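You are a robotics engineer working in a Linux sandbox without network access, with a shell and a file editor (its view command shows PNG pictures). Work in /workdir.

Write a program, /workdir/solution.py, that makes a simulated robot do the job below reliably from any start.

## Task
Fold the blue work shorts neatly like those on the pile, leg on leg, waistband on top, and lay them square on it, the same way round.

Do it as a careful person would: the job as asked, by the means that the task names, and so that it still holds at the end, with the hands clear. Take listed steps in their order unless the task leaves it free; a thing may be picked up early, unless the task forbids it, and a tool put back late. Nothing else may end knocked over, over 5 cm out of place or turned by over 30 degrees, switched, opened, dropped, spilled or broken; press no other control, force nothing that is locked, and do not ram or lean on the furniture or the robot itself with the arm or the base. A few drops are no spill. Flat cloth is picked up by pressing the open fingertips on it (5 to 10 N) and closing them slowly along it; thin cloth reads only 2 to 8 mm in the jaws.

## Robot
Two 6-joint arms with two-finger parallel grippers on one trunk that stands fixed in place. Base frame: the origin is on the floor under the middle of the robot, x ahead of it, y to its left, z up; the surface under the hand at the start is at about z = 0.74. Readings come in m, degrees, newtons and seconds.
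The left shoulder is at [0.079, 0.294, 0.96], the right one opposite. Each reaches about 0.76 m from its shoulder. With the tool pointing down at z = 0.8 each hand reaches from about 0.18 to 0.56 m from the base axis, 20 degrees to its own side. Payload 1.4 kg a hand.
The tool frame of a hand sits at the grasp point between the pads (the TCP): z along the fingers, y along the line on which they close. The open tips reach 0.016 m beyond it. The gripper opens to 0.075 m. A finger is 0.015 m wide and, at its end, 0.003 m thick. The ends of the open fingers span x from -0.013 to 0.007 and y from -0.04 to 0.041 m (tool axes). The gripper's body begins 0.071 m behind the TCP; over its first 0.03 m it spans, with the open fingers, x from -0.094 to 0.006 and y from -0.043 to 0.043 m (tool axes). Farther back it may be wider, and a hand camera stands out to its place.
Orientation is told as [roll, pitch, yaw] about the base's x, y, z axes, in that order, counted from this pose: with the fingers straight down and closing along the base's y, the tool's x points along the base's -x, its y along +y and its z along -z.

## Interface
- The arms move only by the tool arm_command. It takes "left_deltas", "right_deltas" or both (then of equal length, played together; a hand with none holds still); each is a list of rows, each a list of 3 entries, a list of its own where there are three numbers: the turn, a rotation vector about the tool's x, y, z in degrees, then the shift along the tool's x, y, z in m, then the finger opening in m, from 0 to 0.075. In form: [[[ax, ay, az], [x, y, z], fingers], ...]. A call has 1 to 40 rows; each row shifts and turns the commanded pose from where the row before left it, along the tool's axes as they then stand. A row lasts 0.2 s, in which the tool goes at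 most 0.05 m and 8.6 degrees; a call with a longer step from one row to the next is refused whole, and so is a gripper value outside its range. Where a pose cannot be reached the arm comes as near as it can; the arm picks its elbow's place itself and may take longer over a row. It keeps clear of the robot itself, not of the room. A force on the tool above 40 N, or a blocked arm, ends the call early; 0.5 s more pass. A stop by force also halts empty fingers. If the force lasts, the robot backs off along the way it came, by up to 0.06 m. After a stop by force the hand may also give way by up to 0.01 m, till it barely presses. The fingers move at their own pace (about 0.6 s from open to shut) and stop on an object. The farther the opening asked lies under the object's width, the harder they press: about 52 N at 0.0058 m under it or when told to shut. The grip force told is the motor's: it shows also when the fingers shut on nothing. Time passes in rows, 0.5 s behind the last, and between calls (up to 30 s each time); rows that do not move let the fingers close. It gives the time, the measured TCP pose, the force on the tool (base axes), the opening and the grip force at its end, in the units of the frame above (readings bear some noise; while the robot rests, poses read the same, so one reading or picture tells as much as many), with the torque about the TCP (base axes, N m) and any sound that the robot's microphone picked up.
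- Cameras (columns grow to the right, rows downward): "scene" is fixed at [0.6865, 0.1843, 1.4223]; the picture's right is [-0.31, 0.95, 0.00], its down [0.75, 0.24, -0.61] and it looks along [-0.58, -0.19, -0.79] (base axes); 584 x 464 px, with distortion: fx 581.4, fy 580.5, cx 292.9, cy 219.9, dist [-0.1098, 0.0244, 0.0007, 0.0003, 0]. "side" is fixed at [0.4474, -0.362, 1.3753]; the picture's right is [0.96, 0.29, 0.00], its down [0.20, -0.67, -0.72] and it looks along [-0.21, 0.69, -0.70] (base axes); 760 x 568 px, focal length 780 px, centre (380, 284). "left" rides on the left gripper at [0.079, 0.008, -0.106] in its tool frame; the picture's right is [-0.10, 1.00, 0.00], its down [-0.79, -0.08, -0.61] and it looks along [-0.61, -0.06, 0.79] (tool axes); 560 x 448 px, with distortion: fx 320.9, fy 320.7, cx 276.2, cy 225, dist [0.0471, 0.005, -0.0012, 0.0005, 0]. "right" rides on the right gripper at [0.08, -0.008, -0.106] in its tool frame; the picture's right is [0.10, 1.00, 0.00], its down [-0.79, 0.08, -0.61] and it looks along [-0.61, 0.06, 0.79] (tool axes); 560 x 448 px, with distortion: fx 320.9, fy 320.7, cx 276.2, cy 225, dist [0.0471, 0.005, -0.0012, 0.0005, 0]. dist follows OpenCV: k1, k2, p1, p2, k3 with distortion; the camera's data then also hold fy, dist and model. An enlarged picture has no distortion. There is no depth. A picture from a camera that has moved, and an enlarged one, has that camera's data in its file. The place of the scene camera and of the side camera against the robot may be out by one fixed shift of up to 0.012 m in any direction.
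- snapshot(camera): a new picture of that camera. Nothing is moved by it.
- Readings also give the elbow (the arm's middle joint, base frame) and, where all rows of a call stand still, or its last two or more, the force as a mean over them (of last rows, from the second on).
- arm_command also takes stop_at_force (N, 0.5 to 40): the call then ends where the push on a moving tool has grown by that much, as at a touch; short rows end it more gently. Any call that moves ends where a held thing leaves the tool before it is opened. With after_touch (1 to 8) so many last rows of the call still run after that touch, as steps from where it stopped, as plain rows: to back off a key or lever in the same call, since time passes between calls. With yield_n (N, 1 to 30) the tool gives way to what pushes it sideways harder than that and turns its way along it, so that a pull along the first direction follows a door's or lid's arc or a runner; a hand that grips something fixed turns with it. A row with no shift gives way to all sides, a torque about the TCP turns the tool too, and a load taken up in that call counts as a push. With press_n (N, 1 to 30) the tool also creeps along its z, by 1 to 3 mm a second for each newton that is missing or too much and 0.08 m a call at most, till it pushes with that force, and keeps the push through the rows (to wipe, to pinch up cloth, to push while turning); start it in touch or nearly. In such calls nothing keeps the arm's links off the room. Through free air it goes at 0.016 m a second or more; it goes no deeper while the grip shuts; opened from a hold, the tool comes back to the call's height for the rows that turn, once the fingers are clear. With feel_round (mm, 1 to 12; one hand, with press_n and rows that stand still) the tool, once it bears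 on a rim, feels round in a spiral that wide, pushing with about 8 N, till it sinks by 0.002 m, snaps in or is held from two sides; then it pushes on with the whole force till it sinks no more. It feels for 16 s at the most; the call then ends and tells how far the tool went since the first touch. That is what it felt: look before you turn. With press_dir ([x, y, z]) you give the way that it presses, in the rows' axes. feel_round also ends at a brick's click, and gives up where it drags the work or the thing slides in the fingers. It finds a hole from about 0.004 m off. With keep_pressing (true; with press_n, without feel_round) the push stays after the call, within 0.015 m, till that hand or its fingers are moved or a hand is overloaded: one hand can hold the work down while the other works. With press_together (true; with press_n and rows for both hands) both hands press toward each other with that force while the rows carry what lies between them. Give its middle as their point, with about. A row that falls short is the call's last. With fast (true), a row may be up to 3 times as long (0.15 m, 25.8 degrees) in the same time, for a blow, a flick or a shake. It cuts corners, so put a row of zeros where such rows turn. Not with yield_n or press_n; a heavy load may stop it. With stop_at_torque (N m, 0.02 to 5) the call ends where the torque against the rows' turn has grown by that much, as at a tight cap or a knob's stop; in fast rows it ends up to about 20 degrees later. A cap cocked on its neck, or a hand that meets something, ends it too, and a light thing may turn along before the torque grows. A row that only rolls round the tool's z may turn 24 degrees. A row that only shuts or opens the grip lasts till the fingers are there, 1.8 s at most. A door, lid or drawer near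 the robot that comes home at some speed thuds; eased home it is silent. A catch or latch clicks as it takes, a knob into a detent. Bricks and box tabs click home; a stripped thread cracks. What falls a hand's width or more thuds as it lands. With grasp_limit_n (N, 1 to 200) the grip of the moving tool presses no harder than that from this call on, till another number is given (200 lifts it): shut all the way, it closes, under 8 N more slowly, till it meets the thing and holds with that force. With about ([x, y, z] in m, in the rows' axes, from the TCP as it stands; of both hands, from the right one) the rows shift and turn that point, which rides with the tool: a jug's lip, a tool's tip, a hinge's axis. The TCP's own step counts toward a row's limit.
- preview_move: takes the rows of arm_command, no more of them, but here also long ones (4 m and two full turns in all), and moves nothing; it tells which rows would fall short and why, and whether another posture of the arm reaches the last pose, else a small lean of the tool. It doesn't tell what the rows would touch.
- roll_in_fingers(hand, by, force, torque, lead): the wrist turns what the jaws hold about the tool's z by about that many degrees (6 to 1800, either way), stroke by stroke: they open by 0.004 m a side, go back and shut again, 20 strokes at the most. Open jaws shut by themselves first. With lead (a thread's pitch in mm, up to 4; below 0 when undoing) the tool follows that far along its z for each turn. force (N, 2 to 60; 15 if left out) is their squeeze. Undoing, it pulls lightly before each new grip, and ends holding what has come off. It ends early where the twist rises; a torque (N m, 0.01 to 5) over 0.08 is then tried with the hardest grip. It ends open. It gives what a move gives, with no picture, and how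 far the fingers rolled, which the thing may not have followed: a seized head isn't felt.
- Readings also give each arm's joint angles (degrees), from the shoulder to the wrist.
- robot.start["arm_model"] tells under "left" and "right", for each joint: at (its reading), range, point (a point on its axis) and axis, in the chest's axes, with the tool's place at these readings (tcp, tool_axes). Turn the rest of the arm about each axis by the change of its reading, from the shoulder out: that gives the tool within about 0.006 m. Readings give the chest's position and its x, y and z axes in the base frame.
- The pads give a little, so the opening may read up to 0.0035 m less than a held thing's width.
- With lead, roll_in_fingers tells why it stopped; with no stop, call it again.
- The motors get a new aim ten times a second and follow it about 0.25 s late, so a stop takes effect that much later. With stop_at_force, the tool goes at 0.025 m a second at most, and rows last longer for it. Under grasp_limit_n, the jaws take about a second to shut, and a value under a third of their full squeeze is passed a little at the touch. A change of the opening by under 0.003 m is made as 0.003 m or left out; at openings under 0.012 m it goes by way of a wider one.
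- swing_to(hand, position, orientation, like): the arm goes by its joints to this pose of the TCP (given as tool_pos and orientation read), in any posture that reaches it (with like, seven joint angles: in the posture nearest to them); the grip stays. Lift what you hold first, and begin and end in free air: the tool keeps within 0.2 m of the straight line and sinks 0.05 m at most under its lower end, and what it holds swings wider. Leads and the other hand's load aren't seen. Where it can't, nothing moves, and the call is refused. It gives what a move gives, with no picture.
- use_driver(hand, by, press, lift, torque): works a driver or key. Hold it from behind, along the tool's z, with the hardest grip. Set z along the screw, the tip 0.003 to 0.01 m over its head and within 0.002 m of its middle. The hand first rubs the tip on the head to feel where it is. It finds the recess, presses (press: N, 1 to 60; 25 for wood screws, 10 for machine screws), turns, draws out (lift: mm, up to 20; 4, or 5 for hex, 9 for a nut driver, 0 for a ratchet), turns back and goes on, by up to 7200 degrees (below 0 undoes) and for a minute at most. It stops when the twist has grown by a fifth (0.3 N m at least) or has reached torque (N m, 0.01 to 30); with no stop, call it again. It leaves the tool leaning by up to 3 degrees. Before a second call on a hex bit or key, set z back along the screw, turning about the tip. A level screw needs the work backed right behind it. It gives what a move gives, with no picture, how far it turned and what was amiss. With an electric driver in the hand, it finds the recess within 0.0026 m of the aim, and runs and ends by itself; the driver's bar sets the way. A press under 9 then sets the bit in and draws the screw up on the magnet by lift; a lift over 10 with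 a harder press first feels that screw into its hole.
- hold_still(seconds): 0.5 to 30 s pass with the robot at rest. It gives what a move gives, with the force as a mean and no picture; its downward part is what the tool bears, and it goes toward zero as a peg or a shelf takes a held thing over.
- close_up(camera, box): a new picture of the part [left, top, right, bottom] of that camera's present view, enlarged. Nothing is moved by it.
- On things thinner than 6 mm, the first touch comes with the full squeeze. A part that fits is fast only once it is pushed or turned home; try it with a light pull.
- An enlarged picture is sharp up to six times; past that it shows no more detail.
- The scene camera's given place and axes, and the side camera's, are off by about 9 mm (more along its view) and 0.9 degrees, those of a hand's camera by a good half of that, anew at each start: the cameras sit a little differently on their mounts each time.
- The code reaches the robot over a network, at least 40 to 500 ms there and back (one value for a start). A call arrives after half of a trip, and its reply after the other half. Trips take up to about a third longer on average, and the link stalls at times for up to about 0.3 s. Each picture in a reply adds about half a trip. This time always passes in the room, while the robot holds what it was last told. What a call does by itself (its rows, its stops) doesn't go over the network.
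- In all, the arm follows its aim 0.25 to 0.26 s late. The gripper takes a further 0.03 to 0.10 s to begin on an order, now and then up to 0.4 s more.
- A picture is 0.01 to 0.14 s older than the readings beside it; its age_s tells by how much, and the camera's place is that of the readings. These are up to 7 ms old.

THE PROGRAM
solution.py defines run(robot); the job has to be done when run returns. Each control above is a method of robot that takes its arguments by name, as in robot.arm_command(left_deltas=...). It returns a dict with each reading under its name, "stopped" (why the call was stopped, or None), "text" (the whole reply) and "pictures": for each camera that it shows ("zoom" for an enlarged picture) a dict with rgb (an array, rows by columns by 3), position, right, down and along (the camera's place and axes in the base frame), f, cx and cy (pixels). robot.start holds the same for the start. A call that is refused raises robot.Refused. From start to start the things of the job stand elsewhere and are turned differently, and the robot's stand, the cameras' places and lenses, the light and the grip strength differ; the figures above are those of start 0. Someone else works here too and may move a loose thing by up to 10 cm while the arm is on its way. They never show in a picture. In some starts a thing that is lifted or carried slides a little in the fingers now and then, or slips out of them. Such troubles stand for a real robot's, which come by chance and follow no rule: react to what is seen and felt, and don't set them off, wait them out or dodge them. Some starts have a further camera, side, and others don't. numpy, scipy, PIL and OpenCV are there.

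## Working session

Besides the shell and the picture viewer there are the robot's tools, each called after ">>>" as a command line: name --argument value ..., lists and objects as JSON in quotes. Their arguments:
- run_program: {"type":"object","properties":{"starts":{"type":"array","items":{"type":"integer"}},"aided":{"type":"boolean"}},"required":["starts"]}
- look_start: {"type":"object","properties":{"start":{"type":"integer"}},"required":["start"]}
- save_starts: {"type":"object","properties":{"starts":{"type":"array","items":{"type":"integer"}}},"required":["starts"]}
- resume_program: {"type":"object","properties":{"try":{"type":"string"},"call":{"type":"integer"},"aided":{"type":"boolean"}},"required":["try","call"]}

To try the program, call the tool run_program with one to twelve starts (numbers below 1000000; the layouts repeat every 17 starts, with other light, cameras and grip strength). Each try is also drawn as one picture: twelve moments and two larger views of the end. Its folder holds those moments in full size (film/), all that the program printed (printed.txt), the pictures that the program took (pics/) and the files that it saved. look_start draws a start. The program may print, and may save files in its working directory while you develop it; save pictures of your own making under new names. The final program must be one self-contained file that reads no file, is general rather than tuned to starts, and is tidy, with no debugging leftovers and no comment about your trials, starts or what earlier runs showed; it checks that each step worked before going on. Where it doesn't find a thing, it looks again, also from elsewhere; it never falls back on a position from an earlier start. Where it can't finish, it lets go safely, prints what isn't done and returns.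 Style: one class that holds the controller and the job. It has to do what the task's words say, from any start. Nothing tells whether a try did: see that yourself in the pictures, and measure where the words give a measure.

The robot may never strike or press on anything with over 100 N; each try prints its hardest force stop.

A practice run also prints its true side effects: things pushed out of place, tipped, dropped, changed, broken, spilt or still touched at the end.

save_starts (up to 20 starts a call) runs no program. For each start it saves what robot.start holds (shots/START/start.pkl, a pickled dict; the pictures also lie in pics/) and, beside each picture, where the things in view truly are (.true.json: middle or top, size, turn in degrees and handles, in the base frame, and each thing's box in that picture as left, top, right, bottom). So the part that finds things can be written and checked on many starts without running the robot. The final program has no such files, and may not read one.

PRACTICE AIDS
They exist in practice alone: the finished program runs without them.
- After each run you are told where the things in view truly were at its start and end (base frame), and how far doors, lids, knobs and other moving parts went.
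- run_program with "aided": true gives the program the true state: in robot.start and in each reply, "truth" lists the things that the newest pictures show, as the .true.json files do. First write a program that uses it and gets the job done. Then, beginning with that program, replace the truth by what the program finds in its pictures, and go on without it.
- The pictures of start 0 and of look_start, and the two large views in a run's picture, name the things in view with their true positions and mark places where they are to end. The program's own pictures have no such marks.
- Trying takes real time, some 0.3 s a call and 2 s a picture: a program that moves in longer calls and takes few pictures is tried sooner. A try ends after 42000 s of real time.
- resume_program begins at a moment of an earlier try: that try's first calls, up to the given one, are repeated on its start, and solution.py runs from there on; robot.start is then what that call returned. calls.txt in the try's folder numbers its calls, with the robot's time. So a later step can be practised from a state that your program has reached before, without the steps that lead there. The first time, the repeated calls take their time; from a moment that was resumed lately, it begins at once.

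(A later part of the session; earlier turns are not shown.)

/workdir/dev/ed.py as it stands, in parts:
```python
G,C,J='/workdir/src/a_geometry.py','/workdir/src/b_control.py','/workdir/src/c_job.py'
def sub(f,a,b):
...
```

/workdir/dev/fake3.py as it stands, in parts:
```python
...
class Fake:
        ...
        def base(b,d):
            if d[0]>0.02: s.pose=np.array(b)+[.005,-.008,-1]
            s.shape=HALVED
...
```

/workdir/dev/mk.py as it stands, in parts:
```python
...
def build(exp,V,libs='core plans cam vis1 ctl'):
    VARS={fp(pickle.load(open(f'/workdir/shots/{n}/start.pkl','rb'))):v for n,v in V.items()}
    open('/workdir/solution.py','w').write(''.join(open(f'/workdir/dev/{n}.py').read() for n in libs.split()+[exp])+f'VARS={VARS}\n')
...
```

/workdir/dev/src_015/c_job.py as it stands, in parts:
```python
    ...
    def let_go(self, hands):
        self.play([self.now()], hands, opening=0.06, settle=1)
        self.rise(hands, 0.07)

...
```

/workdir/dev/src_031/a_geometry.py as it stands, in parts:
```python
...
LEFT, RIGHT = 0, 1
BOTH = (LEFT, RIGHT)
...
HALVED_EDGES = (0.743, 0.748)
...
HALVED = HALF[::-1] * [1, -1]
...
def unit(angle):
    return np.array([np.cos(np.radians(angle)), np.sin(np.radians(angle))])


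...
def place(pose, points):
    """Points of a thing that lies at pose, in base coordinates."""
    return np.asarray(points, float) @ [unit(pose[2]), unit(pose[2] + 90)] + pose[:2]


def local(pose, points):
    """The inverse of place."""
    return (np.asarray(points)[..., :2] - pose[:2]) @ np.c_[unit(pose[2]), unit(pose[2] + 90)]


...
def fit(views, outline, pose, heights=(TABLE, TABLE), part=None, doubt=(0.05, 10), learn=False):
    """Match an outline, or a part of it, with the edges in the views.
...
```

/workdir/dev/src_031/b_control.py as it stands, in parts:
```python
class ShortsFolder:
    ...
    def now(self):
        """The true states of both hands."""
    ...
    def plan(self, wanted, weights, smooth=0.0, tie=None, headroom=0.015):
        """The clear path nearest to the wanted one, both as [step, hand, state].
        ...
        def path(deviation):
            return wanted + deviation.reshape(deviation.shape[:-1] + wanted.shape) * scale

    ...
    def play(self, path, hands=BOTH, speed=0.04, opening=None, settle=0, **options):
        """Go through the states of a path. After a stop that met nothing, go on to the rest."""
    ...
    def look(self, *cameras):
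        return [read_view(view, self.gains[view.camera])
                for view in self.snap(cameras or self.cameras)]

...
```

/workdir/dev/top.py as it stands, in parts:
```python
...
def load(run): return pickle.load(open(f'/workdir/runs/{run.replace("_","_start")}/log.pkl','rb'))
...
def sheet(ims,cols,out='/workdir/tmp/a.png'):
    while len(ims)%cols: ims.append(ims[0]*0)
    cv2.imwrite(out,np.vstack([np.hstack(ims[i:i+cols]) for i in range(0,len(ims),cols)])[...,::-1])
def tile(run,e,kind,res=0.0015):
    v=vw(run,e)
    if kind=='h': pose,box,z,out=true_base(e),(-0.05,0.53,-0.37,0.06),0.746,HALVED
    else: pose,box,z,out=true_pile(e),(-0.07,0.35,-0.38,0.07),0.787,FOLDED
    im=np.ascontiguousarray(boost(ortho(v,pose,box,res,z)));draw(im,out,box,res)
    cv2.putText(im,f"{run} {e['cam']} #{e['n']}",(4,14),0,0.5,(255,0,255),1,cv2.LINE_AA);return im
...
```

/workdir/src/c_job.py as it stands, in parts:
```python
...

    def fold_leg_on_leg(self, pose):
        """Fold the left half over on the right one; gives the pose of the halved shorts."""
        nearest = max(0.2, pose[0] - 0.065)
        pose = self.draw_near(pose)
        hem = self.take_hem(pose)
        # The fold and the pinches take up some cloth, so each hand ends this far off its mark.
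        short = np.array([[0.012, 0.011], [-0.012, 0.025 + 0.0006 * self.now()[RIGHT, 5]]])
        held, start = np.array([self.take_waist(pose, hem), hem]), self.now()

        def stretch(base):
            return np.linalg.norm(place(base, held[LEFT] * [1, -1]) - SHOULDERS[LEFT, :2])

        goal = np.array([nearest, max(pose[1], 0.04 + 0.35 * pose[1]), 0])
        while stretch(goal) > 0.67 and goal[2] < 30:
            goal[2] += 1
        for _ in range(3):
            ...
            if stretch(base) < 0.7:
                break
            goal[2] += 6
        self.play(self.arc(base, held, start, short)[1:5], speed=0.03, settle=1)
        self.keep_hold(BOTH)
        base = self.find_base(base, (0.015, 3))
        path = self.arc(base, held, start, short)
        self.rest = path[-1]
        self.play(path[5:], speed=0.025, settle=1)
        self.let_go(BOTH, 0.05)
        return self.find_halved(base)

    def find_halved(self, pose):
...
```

```bash
cd /workdir; cat > tmp/rel.py <<'E'
import sys
sys.path.insert(0,'/workdir/dev')
from top import *
ims=[]
for n in sys.argv[2].split(','):
    run=sys.argv[1]+'_'+n;L=load(run)
    E=[e for e in L if 'fold_leg_on_leg' in e['tag'] and 'find_' not in e['tag'] and 'take' not in e['tag']]
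    print(n,[(e['tag'],e['cam'],e['n']) for e in E])
    for e in E[:4]: ims.append(tile(run,e,'h',0.0018))
sheet(ims,6)
E
OMP_NUM_THREADS=1 python3 tmp/rel.py 024 206,207,208,217,219,220
```

```text
Traceback (most recent call last):
  File "/workdir/tmp/rel.py", line 6, in <module>
    run=sys.argv[1]+'_'+n;L=load(run)
                            ~~~~^^^^^
  File "/workdir/dev/top.py", line 6, in load
    def load(run): return pickle.load(open(f'/workdir/runs/{run.replace("_","_start")}/log.pkl','rb'))
                                      ~~~~^^^^^^^^^^^^^^^^^^^^^^^^^^^^^^^^^^^^^^^^^^^^^^^^^^^^^^^^^^^
FileNotFoundError: [Errno 2] No such file or directory: '/workdir/runs/024_start206/log.pkl'
```

```bash
cd /workdir; ls runs/024_start206 runs/024_start206/pics | tr '\n' ' '; echo; ls runs/*/log.pkl | sed 's/runs.//;s/_start.*//' | uniq -c; grep -n "release" -B3 runs/024_start206/log.txt | cut -c1-220; df -h /workdir | tail -1; nproc
```

```text
runs/024_start206: calls.txt film.png log.txt printed.txt solution.py 
      1 003
      3 004
     12 006
      1 007
      6 008
     12 009
      1 010
      1 011
     12 012
      6 013
      3 016
      1 019
     12 028
     12 030
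26-#49 fold_leg_on_leg<run t=63 w=1314 | l [0.624 0.062 0.853] [-9.  9. 44.] F[-3.  2.  0.] w0.0029 | r [ 0.292 -0.072  0.928] [42. 16. 20.] F[ 1.  1. -1.] w0.0032 
27-    fit@53 find_base<fold_leg_on_leg [ 0.193  0.022 14.672] from [ 0.193  0.021 14.856] seen 0.67 bare 0.00 | true base [ 0.198  0.02  14.364] corners [ 0.059 -0.101] [ 0.454 -0.061] neck [ 0.48  -0.002] top 0.943
28-#54 fold_leg_on_leg<run t=67 w=1463 | l [ 0.652 -0.021  0.76 ] [-12.   5.  49.] F[-4. -0.  2.] w0.0031 | r [ 0.327 -0.217  0.761] [16. 31.  4.] F[-1.  2.  3.] w0.0034 
29:    release true base [ 0.198  0.02  14.364] corners [ 0.061 -0.246] [ 0.452 -0.144] neck [ 0.48  -0.006] top 0.786
--
77-#117 fold_onto_pile<run t=172 w=4686 | l [ 0.369 -0.356  0.906] [-69.   8.  73.] F[ 1. -3.  1.] w0.0080 | r [ 0.444 -0.566  0.965] [-73.  39.  27.] F[ 4. -3. -0.] w0.0069 
78-#118 fold_onto_pile<run t=175 w=4915 | l [ 0.264 -0.384  0.801] [-89.  13.  55.] F[1. 2. 3.] w0.0081 | r [ 0.264 -0.615  0.795] [-89.  52.   6.] F[1. 1. 3.] w0.0067 
79-#119 make_good<fold_onto_pile t=176 w=4966 | l [ 0.259 -0.382  0.797] [-90.  13.  54.] F[ 2. -2.  3.] w0.0083 | r [ 0.256 -0.611  0.793] [-89.  51.   6.] F[ 2. -1. -2.] w0.0067 
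80:    release hems [ 149 -326] [ 197 -311] waist [ 232 -205] [ 271 -198] neck [277 -18] box [  36 -310] [ 197 -311] [277 -18] [33 -7] top 0.822
81-#122 let_go<fold_onto_pile t=178 w=5060 | l [ 0.252 -0.376  0.787] [-91.  12.  52.] F[-3.  8.  2.] w0.0598 
82-#123 rise<let_go t=180 w=5129 | l [ 0.251 -0.374  0.851] [-91.  11.  53.] F[ 3. -6. -1.] w0.0596 
83:    release hems [ 149 -326] [ 197 -311] waist [ 232 -205] [ 271 -199] neck [278 -17] box [ 22 -11] [  35 -310] [ 197 -311] [278 -17] top 0.816
/dev/vda        252G  6.5G   75G   8% /
2ls: cannot access 'runs/024_start206/pics': No such file or directory
```

```bash
cd /workdir; diff -r src dev/src_031 && echo same; python3 - <<'E'
p='src/c_job.py';s=open(p).read()
s=s.replace('''        short = np.array([[0.012, 0.011], [-0.012, 0.025 + 0.0006 * self.now()[RIGHT, 5]]])
''','''        short = np.array([[0.012, 0.026], [-0.012, 0.043 + 0.0006 * self.now()[RIGHT, 5]]])
''')
s=s.replace('''        self.play(path[5:], speed=0.025, settle=1)
        self.let_go(BOTH, 0.05)
''','''        self.play(path[5:], speed=0.025, settle=1)
        self.draw_level(base)
        self.let_go(BOTH, 0.05)
''')
s=s.replace('''    def fold_leg_on_leg(self, pose):
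''','''    def lag(self, base):
        """How far the top leg's inner edge sticks out beyond the bottom one's, if it shows."""
        def inseam(points):
            return (np.abs(points[:, 0] - 0.085) < 0.07) & (points[:, 1] > -0.04)

        guess = base + np.r_[0.012 * unit(base[2] + 90), 0]
        found = fit(self.look(), HALVED, guess, HALVED_EDGES, inseam, (0.025, 3))
        return local(base, place(found.pose, [0.085, 0]))[1] if found.seen > 0.4 else None

    def draw_level(self, base):
        """Draw the top half outward until the legs' inner edges lie on each other."""
        for attempt in range(3):
            lag = self.lag(base)
            if attempt == 2 or (attempt and lag is None) or (lag is not None and lag < 0.006):
                return
            goal = self.now()
            goal[:, :2] -= (0.016 if lag is None else min(lag, 0.04)) * unit(base[2] + 90)
            goal[:, 2] = self.rest[:, 2]
            self.play(self.plan([goal], [8, 8, 8, 0.3, 0.3, 0.3]), speed=0.012, settle=1)

    def fold_leg_on_leg(self, pose):
''')
open(p,'w').write(s)
E
cat dev/dry.sh; sed -n 1,60p dev/fake3.py; ls shots | tr '\n' ' '
```

```text
same
cd /workdir; (OMP_NUM_THREADS=1 python3 dev/fake3.py ${1:-0 2 4 6 8 10 12 14 16} > tmp/o1 2>&1 & OMP_NUM_THREADS=1 python3 dev/fake3.py ${2:-1 3 5 7 9 11 13 15} > tmp/o2 2>&1; wait; cat tmp/o1 tmp/o2 | grep -v "None$" | sed 's/tip err.*//' | cut -c1-150 | tr '\n' ' ' | sed 's/ \([0-9]* cpu\)/\n\1/g;s/  */ /g'; echo)
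"""dry run with drawn pictures, scripted cloth and false joint offsets"""
import sys,pickle,json,glob,os,time
sys.path.insert(0,'/workdir/dev');from mk import PILE
src=open('/workdir/solution.py').read();ns={};exec(compile(src,'solution','exec'),ns);globals().update({k:v for k,v in ns.items() if k[0]!='_'})
class Fake:
    class Refused(Exception): pass
    def __init__(s,n):
        s.start=pickle.load(open(f'/workdir/shots/{n}/start.pkl','rb'));s.o=dict(s.start,text='',stopped=None);m=n%17;rng=np.random.default_rng(n)
        s.pose=np.array([.245 if m in(9,10,13) else .295 if m==6 else .195,.04 if m==8 else -.01 if m in(2,3,11,15,16) else -.06 if m in(12,14) else -.11 if m in(1,4,13) else .09,0])
        a=rng.uniform(-6,6);s.pile=np.r_[np.array(PILE[m])-place([0,0,a],[.139,-.158]),a];s.shape=SPREAD.copy()
        s.t=ShortsFolder(s);s.t.bias=rng.normal(size=36)*0.8;s.packet=None;s.err=[]
    def attach(s,c):
        s.c=c
        def hook(name,f):
            g=getattr(c,name)
            def inner(*a,**k): f(*a);return g(*a,**k)
            setattr(c,name,inner)
        def base(b,d):
            if d[0]>0.02: s.pose=np.array(b)+[.005,-.008,-1]
            s.shape=HALVED
        hook('find_base',base)
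        def find(o,p,part=None,*a):
            if part is not None and part.__name__=='corner': s.shape=SPREAD.copy();s.shape[4:6]+=p[:2]-s.pose[:2]
            if part is None and o is SPREAD: s.pose=np.array(p)
        hook('find',find)
        def lay(h,*a):
            if len(h)==1: s.shape=None
        hook('let_go',lay);c.mount_shift=lambda v:np.zeros(3)
    def arm_command(s,left_deltas=None,right_deltas=None,**kw):
        o=dict(s.o);n=0
        for h,rows in(('left',left_deltas),('right',right_deltas)):
            if rows is None: continue
            p=np.array(o[h+'_tool_pos']);R=Rot.from_euler('xyz',o[h+'_orientation'],degrees=True).as_matrix()@DOWN;n=len(rows);assert 1<=n<=40
            for a,d,g in rows:
                assert np.linalg.norm(d)<=0.05 and np.linalg.norm(a)<=8.6 and 0<=g<=0.075,(h,a,d,g)
                p=p+R@d;R=R@Rot.from_rotvec(a,degrees=True).as_matrix()
            o[h+'_tool_pos']=p.tolist();o[h+'_orientation']=Rot.from_matrix(R@DOWN).as_euler('xyz',degrees=True).tolist();o[h+'_grip_width']=max(g,0.004)
            if 'press_n' in kw:
                k=HANDS.index(h);s.t.last=s.c.last=o;s.err.append((s.t.now()-s.c.now())[k]);o[h+'_tool_pos'][2]+=0.744-s.t.now()[k,2]
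        o['time_s']+=0.2*n+0.5;s.o=s.t.last=o;return o
    def snapshot(s,camera):
        p=dict(s.start['pictures'][camera])
        if camera in HANDS:
            R0,R=(Rot.from_euler('xyz',o[camera+'_orientation'],degrees=True).as_matrix() for o in(s.start,s.o));T=R@R0.T
            for k in('right','down','along'): p[k]=T@p[k]
            p['position']=np.array(s.o[camera+'_tool_pos'])+T@(np.array(p['position'])-s.start[camera+'_tool_pos'])
        im=np.zeros_like(p['rgb'])+np.uint8([200,150,100]);p['rgb']=im[:8,:8];v=s.t.view(camera,p);H,W=im.shape[:2]
        rays=rays_at(v,np.indices((W,H)).T.reshape(-1,2).astype(float));down=(rays@v.axes)[:,2]<-0.05
        def hit(poly,pose,z):
            M=cv2.fillPoly(np.zeros((1001,1001),np.uint8),[np.round((poly+.5)*1000)[:,::-1].astype(np.int32)],1)>0
            return (look_up(M,(local(pose,on_level(v,rays,z)[0])[:,::-1]+.5)*1000)&down).reshape(H,W)
        if s.shape is not None: im[hit(s.shape,s.pose,TABLE)]=(70,90,135)
        for z in(.744,.755,.767): im[hit(FOLDED,s.pile,z)]=(70,90,135)
        im[(on_level(v,rays,.85)[0][:,0]<0.15).reshape(H,W)&(v.centre[2]>.85)|~down.reshape(H,W)]=70
        if camera in HANDS: im[200:,:200]=im[200:,360:]=im[330:]=200
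        p['rgb']=im;return dict(pictures={camera:p})
os.makedirs('/workdir/tmp/f%s'%sys.argv[1],exist_ok=True);os.chdir('/workdir/tmp/f%s'%sys.argv[1])
for n in sys.argv[1:]:
    t=time.time();f=Fake(int(n));ns['run'](f)
    print(n,'cpu %.0f'%(time.time()-t),'tip err',np.abs(np.array(f.err or [[0]*6])).max(0)*[1e3,1e3,1e3,1,1,1],'pile err',f.c.pile-f.pile if f.c.pile is not None else None)
0 1 10 103 104 105 106 108 109 11 113 114 115 12 123 13 132 14 140 15 16 17 2 200 201 202 203 204 205 206 207 208 209 210 211 212 213 214 215 216 217 218 219 22 220 221 222 223 224 225 226 227 228 229 230 231 232 233 234 235 236 237 238 239 24 240 241 242 243 244 245 246 247 248 249 250 251 252 253 254 255 256 257 258 259 3 34 39 4 41 5 51 56 58 6 7 8 9 
```

```bash
cd /workdir; cat > dev/e24.py <<'E'
import sys;sys.path.insert(0,'/workdir/dev');from build import *
build(extra='''
ShortsFolder.fold_onto_pile = lambda s, p: None
ShortsFolder.square_up = lambda s: None
Spy.packet = Spy.shorts
''')
E
python3 dev/e24.py; bash dev/dry.sh "0" "1"; grep -n "lag\|draw_level" tmp/f0/log.txt | cut -c1-200
```

```text
{} t=109 
0 cpu 15 variant {} #1 survey<run t=5 w=0 | l [0.31 0.28 0.93] [ 34. -27. -15.] F[-0. 1. 1.] w0.0750 | r [ 0.34 -0.27 1.04] [100. -28. 5.] F[-1. -0. -1.] w0.0750 #6 survey<run t=8 w=1 | l [0.28 0.02 0.96] [ 45. -19. 6.] F[-0. 1. 1.] w0.0750 | r [ 0.37 -0.44 0.93] [49. 14. 34.] F[-1. -0. -1.] w0.0750 #11 survey<run t=14 w=2 | l [0.3 0.02 0.92] [-94. 19. -0.] F[-0. 1. 1.] w0.0750 | r [ 0.3 -0.42 1. ] [-60. 0. 12.] F[-1. -0. -1.] w0.0750 #16 survey<run t=18 w=3 | l [0.32 0.45 0.95] [-32. -12. 20.] F[-0. 1. 1.] w0.0750 | r [ 0.32 -0. 0.93] [-48. 15. 10.] F[-1. -0. -1.] w0.0750 #21 survey<run t=22 w=4 | l [0.43 0.37 1. ] [-78. 8. 24.] F[-0. 1. 1.] w0.0750 | r [ 0.37 -0.38 0.98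] [49. 10. 30.] F[-1. -0. -1.] w0.0750 fit@25 survey<run [0.192 0.09 0.051] from [0.176 0.089 0. ] seen 1.00 bare 0.00 | joints [[0.0, 0.1, -0.0, -1.3, 1.0, 2.6], [-0.1, -0.4, -0.1, -2.1, -0.9, 1.6]] mount [[0.0, 0.0, 0.0], [0.0, 0.0, 0.0]] #26 slide<take_hem t=27 w=5 | r [0.237 0.303 0.772] [77. 0. 35.] F[-1. -0. -1.] w0.0400 #27 touch<slide t=28 w=5 | r [0.237 0.304 0.75 ] [77. 0. 35.] F[-1. -0. -1.] w0.0400 #28 touch<slide t=29 w=5 | r [0.237 0.304 0.742] [77. 0. 35.] F[-1. -0. -1.] w0.0400 #29 touch<slide t=30 w=5 | r [0.237 0.304 0.742] [77. 0. 35.] F[-1. -0. -1.] w0.0400 #30 slide<take_hem t=33 w=5 | r [0.262 0.185 0.743] [77. 0. 35.] F[-1. -0. -1.] w0.0400 #31 slide<take_hem t=34 w=5 | r [0.262 0.186 0.742] [77. 0. 35.] F[-1. -0. -1.] w0.0400 #32 rise<slide t=36 w=6 | r [0.262 0.186 0.862] [77. 0. 35.] F[-1. -0. -1.] w0.0400 fit@36 find<take_hem [ 0.201 -0.002 -0.412] from [ 0.212 -0.004 0.051] seen 1.00 bare 0.04 | #37 take<take_hem t=38 w=7 | r [0.239 0.299 0.792] [74. -0. 35.] F[-1. -0. -1.] w0.0600 fit@41 take<take_hem [ 0.202 -0.003 -0.409] from [ 0.201 -0.002 -0.412] seen 1.00 bare 0.04 | #42 touch<take t=39 w=7 | r [0.239 0.299 0.75 ] [73. 0. 35.] F[-1. -0. -1.] w0.0600 #43 touch<take t=40 w=7 | r [0.239 0.299 0.742] [73. 0. 35.] F[-1. -0. -1.] w0.0600 #44 touch<take t=41 w=7 | r [0.239 0.299 0.742] [73. 0. 35.] F[-1. -0. -1.] w0.0600 #45 gather<take t=44 w=7 | r [0.265 0.291 0.742] [73. 0. 35.] F[-1. -0. -1.] w0.0040 take [0.064 0.294] #46 rise<take_waist t=45 w=8 | r [0.265 0.29 0.762] [73. -0. 35.] F[-1. -0. -1.] w0.0040 #47 take_waist<fold_leg_on_leg t=46 w=8 | r [0.262 0.295 0.791] [85. 6. 44.] F[-1. -0. -1.] w0.0040 #48 take<take_waist t=49 w=8 | l [0.629 0.284 0.792] [-20. 0. 33.] F[-0. 1. 1.] w0.0450 fit@52 take<take_waist [0.193 0.09 0.107] from [0.192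 0.09 0.051] seen 0.75 bare 0.00 | #53 touch<take t=50 w=9 | l [0.63 0.284 0.75 ] [-20. 0. 33.] F[-0. 1. 1.] w0.0450 #54 touch<take t=51 w=9 | l [0.63 0.284 0.745] [-20. 0. 33.] F[-0. 1. 1.] w0.0450 #55 touch<take t=53 w=9 | l [0.63 0.284 0.745] [-20. 0. 33.] F[-0. 1. 1.] w0.0450 #56 gather<take t=54 w=9 | l [0.624 0.266 0.745] [-20. 0. 33.] F[-0. 1. 1.] w0.0040 take [0.43 0.172] #57 fold_leg_on_leg<run t=56 w=9 | l [0.606 0.264 0.85 ] [-21. -2. 48.] F[-0. 1. 1.] w0.0040 | r [0.236 0.275 0.919] [89. 1. 60.] F[-1. -0. -1.] fit@61 find_base<fold_leg_on_leg [0.202 0.072 6.344] from [0.2 0.08 7.2 ] seen 0.58 bare 0.00 | #62 fold_leg_on_leg<run t=60 w=10 | l [0.644 0.062 0.844] [-12. 11. 46.] F[-0. 1. 1.] w0.0040 | r [ 0.267 -0.009 0.906] [41. 17. 24.] F[-1. -0. - fit@66 find_base<fold_leg_on_leg [0.202 0.072 6.276] from [0.202 0.072 6.344] seen 0.49 bare 0.00 | #67 fold_leg_on_leg<run t=62 w=11 | l [ 0.654 -0.021 0.757] [-20. 12. 48.] F[-0. 1. 1.] w0.0040 | r [ 0.279 -0.148 0.758] [ 6. 30. -0.] F[-1. -0 fit@71 lag<draw_level [0.204 0.07 6.599] from [0.201 0.084 6.276] seen 1.00 bare 0.00 | #72 let_go<fold_leg_on_leg t=63 w=12 | l [ 0.654 -0.021 0.757] [-20. 12. 48.] F[-0. 1. 1.] w0.0500 | r [ 0.279 -0.148 0.758] [ 6. 30. -0.] F[-1. #73 rise<let_go t=64 w=12 | l [ 0.652 -0.02 0.827] [-20. 12. 49.] F[-0. 1. 1.] w0.0500 | r [ 0.279 -0.148 0.828] [ 6. 30. -0.] F[-1. -0. -1.] w #74 find_halved<fold_leg_on_leg t=68 w=12 | l [0.501 0.198 0.995] [-76. 16. -0.] F[-0. 1. 1.] w0.0750 | r [ 0.276 -0.169 0.995] [ 2. 5. -0.] F[- fit@78 find<find_halved [0.203 0.071 6.357] from [0.202 0.072 6.276] seen 0.91 bare 0.00 | #79 smooth_edge<run t=73 w=13 | l [0.426 0.061 0.772] [-74. 0. 30.] F[-0. 1. 1.] w0.0750 | r [ 0.545 -0.018 0.772] [-87. 0. -18.] F[-1. -0. -1 #80 touch<smooth_edge t=74 w=13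 | l [0.426 0.061 0.75 ] [-74. 0. 30.] F[-0. 1. 1.] w0.0750 #81 touch<smooth_edge t=75 w=13 | l [0.426 0.061 0.744] [-74. 0. 30.] F[-0. 1. 1.] w0.0750 #82 touch<smooth_edge t=76 w=13 | l [0.426 0.061 0.744] [-74. 0. 30.] F[-0. 1. 1.] w0.0750 #83 touch<smooth_edge t=77 w=13 | r [ 0.545 -0.018 0.75 ] [-87. 0. -18.] F[-1. -0. -1.] w0.0750 #84 touch<smooth_edge t=78 w=13 | r [ 0.545 -0.018 0.742] [-87. -0. -18.] F[-1. -0. -1.] w0.0750 #85 touch<smooth_edge t=79 w=13 | r [ 0.545 -0.018 0.742] [-87. -0. -18.] F[-1. -0. -1.] w0.0750 #86 smooth_edge<run t=82 w=13 | r [ 0.564 -0.191 0.748] [-87. -0. -16.] F[-1. -0. -1.] w0.0750 #87 rise<smooth_edge t=83 w=13 | r [ 0.564 -0.191 0.808] [-87. -0. -16.] F[-1. -0. -1.] w0.0750 #88 smooth_edge<run t=85 w=14 | r [ 0.42 -0.082 0.772] [-85. -0. -18.] F[-1. -0. -1.] w0.0750 #89 touch<smooth_edge t=86 w=14 | r [ 0.42 -0.082 0.75 ] [-85. -0. -18.] F[-1. -0. -1.] w0.0750 #90 touch<smooth_edge t=87 w=14 | r [ 0.42 -0.082 0.743] [-85. -0. -18.] F[-1. -0. -1.] w0.0750 #91 touch<smooth_edge t=88 w=14 | r [ 0.42 -0.082 0.743] [-85. -0. -18.] F[-1. -0. -1.] w0.0750 #92 smooth_edge<run t=91 w=14 | r [ 0.436 -0.215 0.749] [-85. -0. -17.] F[-1. -0. -1.] w0.0750 #93 rise<smooth_edge t=92 w=14 | r [ 0.436 -0.215 0.809] [-85. -0. -17.] F[-1. -0. -1.] w0.0750 #94 rise<smooth_edge t=93 w=14 | l [0.426 0.061 0.784] [-74. 0. 30.] F[-0. 1. 1.] w0.0750 #95 smooth_edge<run t=95 w=14 | l [ 0.322 -0.006 0.772] [-78. 0. 35.] F[-0. 1. 1.] w0.0450 | r [ 0.302 -0.148 0.772] [-85. -0. -15.] F[-1. -0. #96 touch<smooth_edge t=96 w=14 | l [ 0.322 -0.006 0.75 ] [-78. 0. 35.] F[-0. 1. 1.] w0.0450 #97 touch<smooth_edge t=97 w=14 | l [ 0.322 -0.006 0.744] [-78. 0. 35.] F[-0. 1. 1.] w0.0450 #98 touch<smooth_edge t=98 w=14 | l [ 0.322 -0.006 0.744] [-78. 0. 35.] F[-0. 1. 1.] w0.0450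 #99 touch<smooth_edge t=99 w=14 | r [ 0.302 -0.148 0.75 ] [-85. -0. -15.] F[-1. -0. -1.] w0.0450 #100 touch<smooth_edge t=100 w=14 | r [ 0.302 -0.148 0.744] [-85. -0. -15.] F[-1. -0. -1.] w0.0450 #101 touch<smooth_edge t=101 w=14 | r [ 0.302 -0.148 0.744] [-85. -0. -15.] F[-1. -0. -1.] w0.0450 #102 smooth_edge<run t=103 w=14 | r [ 0.279 -0.219 0.75 ] [-85. -0. -15.] F[-1. -0. -1.] w0.0450 #103 rise<smooth_edge t=104 w=14 | r [ 0.279 -0.219 0.81 ] [-85. -0. -15.] F[-1. -0. -1.] w0.0450 #104 rise<smooth_edge t=105 w=14 | l [ 0.322 -0.006 0.804] [-78. 0. 35.] F[-0. 1. 1.] w0.0450 #105 find_halved<smooth_edge t=109 w=15 | l [0.502 0.197 0.995] [-74. 16. 1.] F[-0. 1. 1.] w0.0750 | r [ 0.277 -0.171 0.995] [ 3. 5. -0.] F[-1. fit@109 find<find_halved [0.203 0.072 6.299] from [0.203 0.071 6.357] seen 0.99 bare 0.01 | END {} t=103 
1 cpu 16 variant {} #1 survey<run t=5 w=0 | l [0.31 0.28 0.93] [ 34. -27. -15.] F[-1. 0. 0.] w0.0750 | r [ 0.34 -0.27 1.04] [100. -28. 5.] F[-1. 0. 0.] w0.0750 #6 survey<run t=8 w=1 | l [0.28 0.02 0.96] [ 45. -19. 6.] F[-1. 0. 0.] w0.0750 | r [ 0.37 -0.44 0.93] [49. 14. 34.] F[-1. 0. 0.] w0.0750 #11 survey<run t=14 w=2 | l [0.3 0.02 0.92] [-94. 19. -0.] F[-1. 0. 0.] w0.0750 | r [ 0.3 -0.42 1. ] [-60. 0. 12.] F[-1. 0. 0.] w0.0750 #16 survey<run t=18 w=3 | l [0.32 0.45 0.95] [-32. -12. 20.] F[-1. 0. 0.] w0.0750 | r [0.32 0. 0.93] [-48. 15. 10.] F[-1. 0. 0.] w0.0750 #21 survey<run t=22 w=3 | l [0.43 0.37 1. ] [-78. 8. 24.] F[-1. 0. 0.] w0.0750 | r [ 0.37 -0.38 0.98] [49. 10. 30.] F[-1. 0. 0.] w0.0750 fit@25 survey<run [ 0.194 -0.11 -0.213] from [ 0.188 -0.08 -5. ] seen 1.00 bare 0.00 | joints [[0.2, 0.2, 0.0, 1.7, 1.2, -1.9], [-0.3, -0.3, 0.0, 0.4, -0.8, -3.4]] mount [[0.0, 0.0, 0.0], [0.0, 0.0, 0.0]] #26 take<take_hem t=27 w=6 | r [0.234 0.195 0.792] [75.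 0. 13.] F[-1. 0. 0.] w0.0600 fit@30 take<take_hem [ 0.195 -0.109 -0.212] from [ 0.194 -0.11 -0.213] seen 1.00 bare 0.02 | #31 touch<take t=28 w=7 | r [0.234 0.195 0.75 ] [75. 0. 14.] F[-1. 0. 0.] w0.0600 #32 touch<take t=29 w=7 | r [0.234 0.195 0.744] [75. 0. 14.] F[-1. 0. 0.] w0.0600 #33 touch<take t=30 w=7 | r [0.234 0.195 0.744] [75. 0. 14.] F[-1. 0. 0.] w0.0600 #34 gather<take t=33 w=7 | r [0.26 0.188 0.744] [75. 0. 14.] F[-1. 0. 0.] w0.0040 take [0.067 0.297] #35 rise<take_waist t=34 w=8 | r [0.26 0.188 0.764] [75. 0. 14.] F[-1. 0. 0.] w0.0040 #36 take_waist<fold_leg_on_leg t=35 w=8 | r [0.267 0.094 0.791] [74. -2. 31.] F[-1. 0. 0.] w0.0040 #37 take<take_waist t=38 w=8 | l [0.632 0.082 0.792] [-20. -0. 27.] F[-1. 0. 0.] w0.0450 fit@41 take<take_waist [ 0.194 -0.109 -0.314] from [ 0.194 -0.11 -0.213] seen 0.73 bare 0.00 | #42 touch<take t=40 w=9 | l [0.633 0.082 0.75 ] [-20. -0. 27.] F[-1. 0. 0.] w0.0450 #43 touch<take t=41 w=9 | l [0.633 0.082 0.744] [-20. -0. 27.] F[-1. 0. 0.] w0.0450 #44 touch<take t=42 w=9 | l [0.633 0.082 0.744] [-20. -0. 27.] F[-1. 0. 0.] w0.0450 #45 gather<take t=44 w=9 | l [0.626 0.063 0.744] [-20. -0. 27.] F[-1. 0. 0.] w0.0040 take [0.43 0.172] #46 fold_leg_on_leg<run t=46 w=9 | l [0.554 0.268 0.849] [-22. -3. 36.] F[-1. 0. 0.] w0.0040 | r [0.19 0.195 0.925] [75. -1. 35.] F[-1. 0. 0.] fit@50 find_base<fold_leg_on_leg [ 0.205 -0.016 17.256] from [ 0.2 -0.008 18.4 ] seen 0.77 bare 0.00 | #51 fold_leg_on_leg<run t=48 w=10 | l [0.524 0.303 0.849] [-22. -2. 33.] F[-1. 0. 0.] w0.0040 | r [0.17 0.195 0.926] [74. 0. 31.] F[-1. 0. 0.] fit@55 find_base<fold_leg_on_leg [ 0.205 -0.016 22.051] from [ 0.2 -0.008 23.2 ] seen 0.76 bare 0.00 | #56 fold_leg_on_leg<run t=52 w=11 | l [0.633 0.094 0.844] [-3. 9. 41.] F[-1. 0. 0.] w0.0040 | r [ 0.296 -0.085 0.914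] [44. 17. 13.] F[-1. 0. 0.] fit@60 find_base<fold_leg_on_leg [ 0.205 -0.016 21.858] from [ 0.205 -0.016 22.051] seen 0.32 bare 0.00 | #61 fold_leg_on_leg<run t=54 w=11 | l [0.667 0.015 0.754] [-2. 6. 47.] F[-1. 0. 0.] w0.0040 | r [ 0.347 -0.221 0.759] [22. 30. 0.] F[-1. 0. 0.] fit@65 lag<draw_level [ 0.208 -0.018 22.437] from [ 0.201 -0.005 21.858] seen 1.00 bare 0.00 | #66 let_go<fold_leg_on_leg t=55 w=12 | l [0.667 0.015 0.754] [-2. 6. 47.] F[-1. 0. 0.] w0.0500 | r [ 0.347 -0.221 0.759] [22. 30. 0.] F[-1. 0. #67 rise<let_go t=56 w=12 | l [0.666 0.016 0.824] [-2. 6. 48.] F[-1. 0. 0.] w0.0500 | r [ 0.347 -0.221 0.829] [22. 30. 0.] F[-1. 0. 0.] w0.0500 #68 find_halved<fold_leg_on_leg t=60 w=12 | l [0.466 0.189 0.996] [-56. 10. 3.] F[-1. 0. 0.] w0.0750 | r [ 0.339 -0.232 0.995] [23. -2. 2.] F[- fit@72 find<find_halved [ 0.206 -0.017 22.01 ] from [ 0.205 -0.016 21.858] seen 1.00 bare 0.00 | #73 smooth_edge<run t=65 w=13 | l [0.423 0.033 0.772] [-58. -0. 30.] F[-1. 0. 0.] w0.0750 | r [ 0.557 -0.023 0.772] [-89. 0. -18.] F[-1. 0. 0 #74 touch<smooth_edge t=66 w=13 | l [0.423 0.033 0.75 ] [-58. -0. 30.] F[-1. 0. 0.] w0.0750 #75 touch<smooth_edge t=67 w=13 | l [0.423 0.033 0.745] [-58. -0. 30.] F[-1. 0. 0.] w0.0750 #76 touch<smooth_edge t=68 w=13 | l [0.423 0.033 0.745] [-58. -0. 30.] F[-1. 0. 0.] w0.0750 #77 touch<smooth_edge t=69 w=13 | r [ 0.557 -0.023 0.75 ] [-89. -0. -18.] F[-1. 0. 0.] w0.0750 #78 touch<smooth_edge t=70 w=13 | r [ 0.557 -0.023 0.744] [-89. -0. -18.] F[-1. 0. 0.] w0.0750 #79 touch<smooth_edge t=71 w=13 | r [ 0.557 -0.023 0.744] [-89. -0. -18.] F[-1. 0. 0.] w0.0750 #80 smooth_edge<run t=74 w=13 | r [ 0.623 -0.17 0.75 ] [-104. -0. -30.] F[-1. 0. 0.] w0.0750 #81 rise<smooth_edge t=75 w=14 | r [ 0.622 -0.17 0.81 ] [-104. 0. -30.] F[-1. 0. 0.] w0.0750 #82 smooth_edge<run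 t=77 w=14 | r [ 0.45 -0.086 0.772] [-69. -0. -16.] F[-1. 0. 0.] w0.0750 #83 touch<smooth_edge t=78 w=14 | r [ 0.45 -0.086 0.75 ] [-69. -0. -16.] F[-1. 0. 0.] w0.0750 #84 touch<smooth_edge t=79 w=14 | r [ 0.45 -0.086 0.744] [-69. -0. -16.] F[-1. 0. 0.] w0.0750 #85 touch<smooth_edge t=80 w=14 | r [ 0.45 -0.086 0.744] [-69. -0. -16.] F[-1. 0. 0.] w0.0750 #86 smooth_edge<run t=83 w=14 | r [ 0.515 -0.248 0.75 ] [-69. -0. -16.] F[-1. 0. 0.] w0.0750 #87 rise<smooth_edge t=84 w=14 | r [ 0.515 -0.248 0.81 ] [-69. -0. -16.] F[-1. 0. 0.] w0.0750 #88 rise<smooth_edge t=85 w=14 | l [0.423 0.033 0.785] [-58. -0. 30.] F[-1. 0. 0.] w0.0750 #89 smooth_edge<run t=87 w=14 | l [ 0.342 -0.059 0.772] [-59. -0. 31.] F[-1. 0. 0.] w0.0450 | r [ 0.36 -0.198 0.772] [-68. -0. -13.] F[-1. 0. #90 touch<smooth_edge t=88 w=14 | l [ 0.342 -0.059 0.75 ] [-59. -0. 31.] F[-1. 0. 0.] w0.0450 #91 touch<smooth_edge t=89 w=14 | l [ 0.342 -0.059 0.745] [-59. -0. 31.] F[-1. 0. 0.] w0.0450 #92 touch<smooth_edge t=90 w=14 | l [ 0.342 -0.059 0.745] [-59. -0. 31.] F[-1. 0. 0.] w0.0450 #93 touch<smooth_edge t=91 w=14 | r [ 0.36 -0.198 0.75 ] [-68. -0. -13.] F[-1. 0. 0.] w0.0450 #94 touch<smooth_edge t=92 w=14 | r [ 0.36 -0.198 0.743] [-68. 0. -13.] F[-1. 0. 0.] w0.0450 #95 touch<smooth_edge t=93 w=14 | r [ 0.36 -0.198 0.743] [-68. 0. -13.] F[-1. 0. 0.] w0.0450 #96 smooth_edge<run t=96 w=14 | r [ 0.356 -0.334 0.749] [-68. 0. -13.] F[-1. 0. 0.] w0.0450 #97 rise<smooth_edge t=97 w=14 | r [ 0.356 -0.334 0.809] [-68. 0. -13.] F[-1. 0. 0.] w0.0450 #98 rise<smooth_edge t=98 w=14 | l [ 0.342 -0.059 0.805] [-59. -0. 31.] F[-1. 0. 0.] w0.0450 #99 find_halved<smooth_edge t=103 w=15 | l [0.467 0.189 0.996] [-56. 10. 3.] F[-1. 0. 0.] w0.0750 | r [ 0.341 -0.232 0.995] [23. -2. 2.] F[-1. fit@103 find<find_halved [ 0.206 -0.017 21.996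] from [ 0.206 -0.017 22.01 ] seen 1.00 bare 0.00 | END 
39:    fit@71 lag<draw_level [0.204 0.07  6.599] from [0.201 0.084 6.276] seen 1.00 bare 0.00 | 
```

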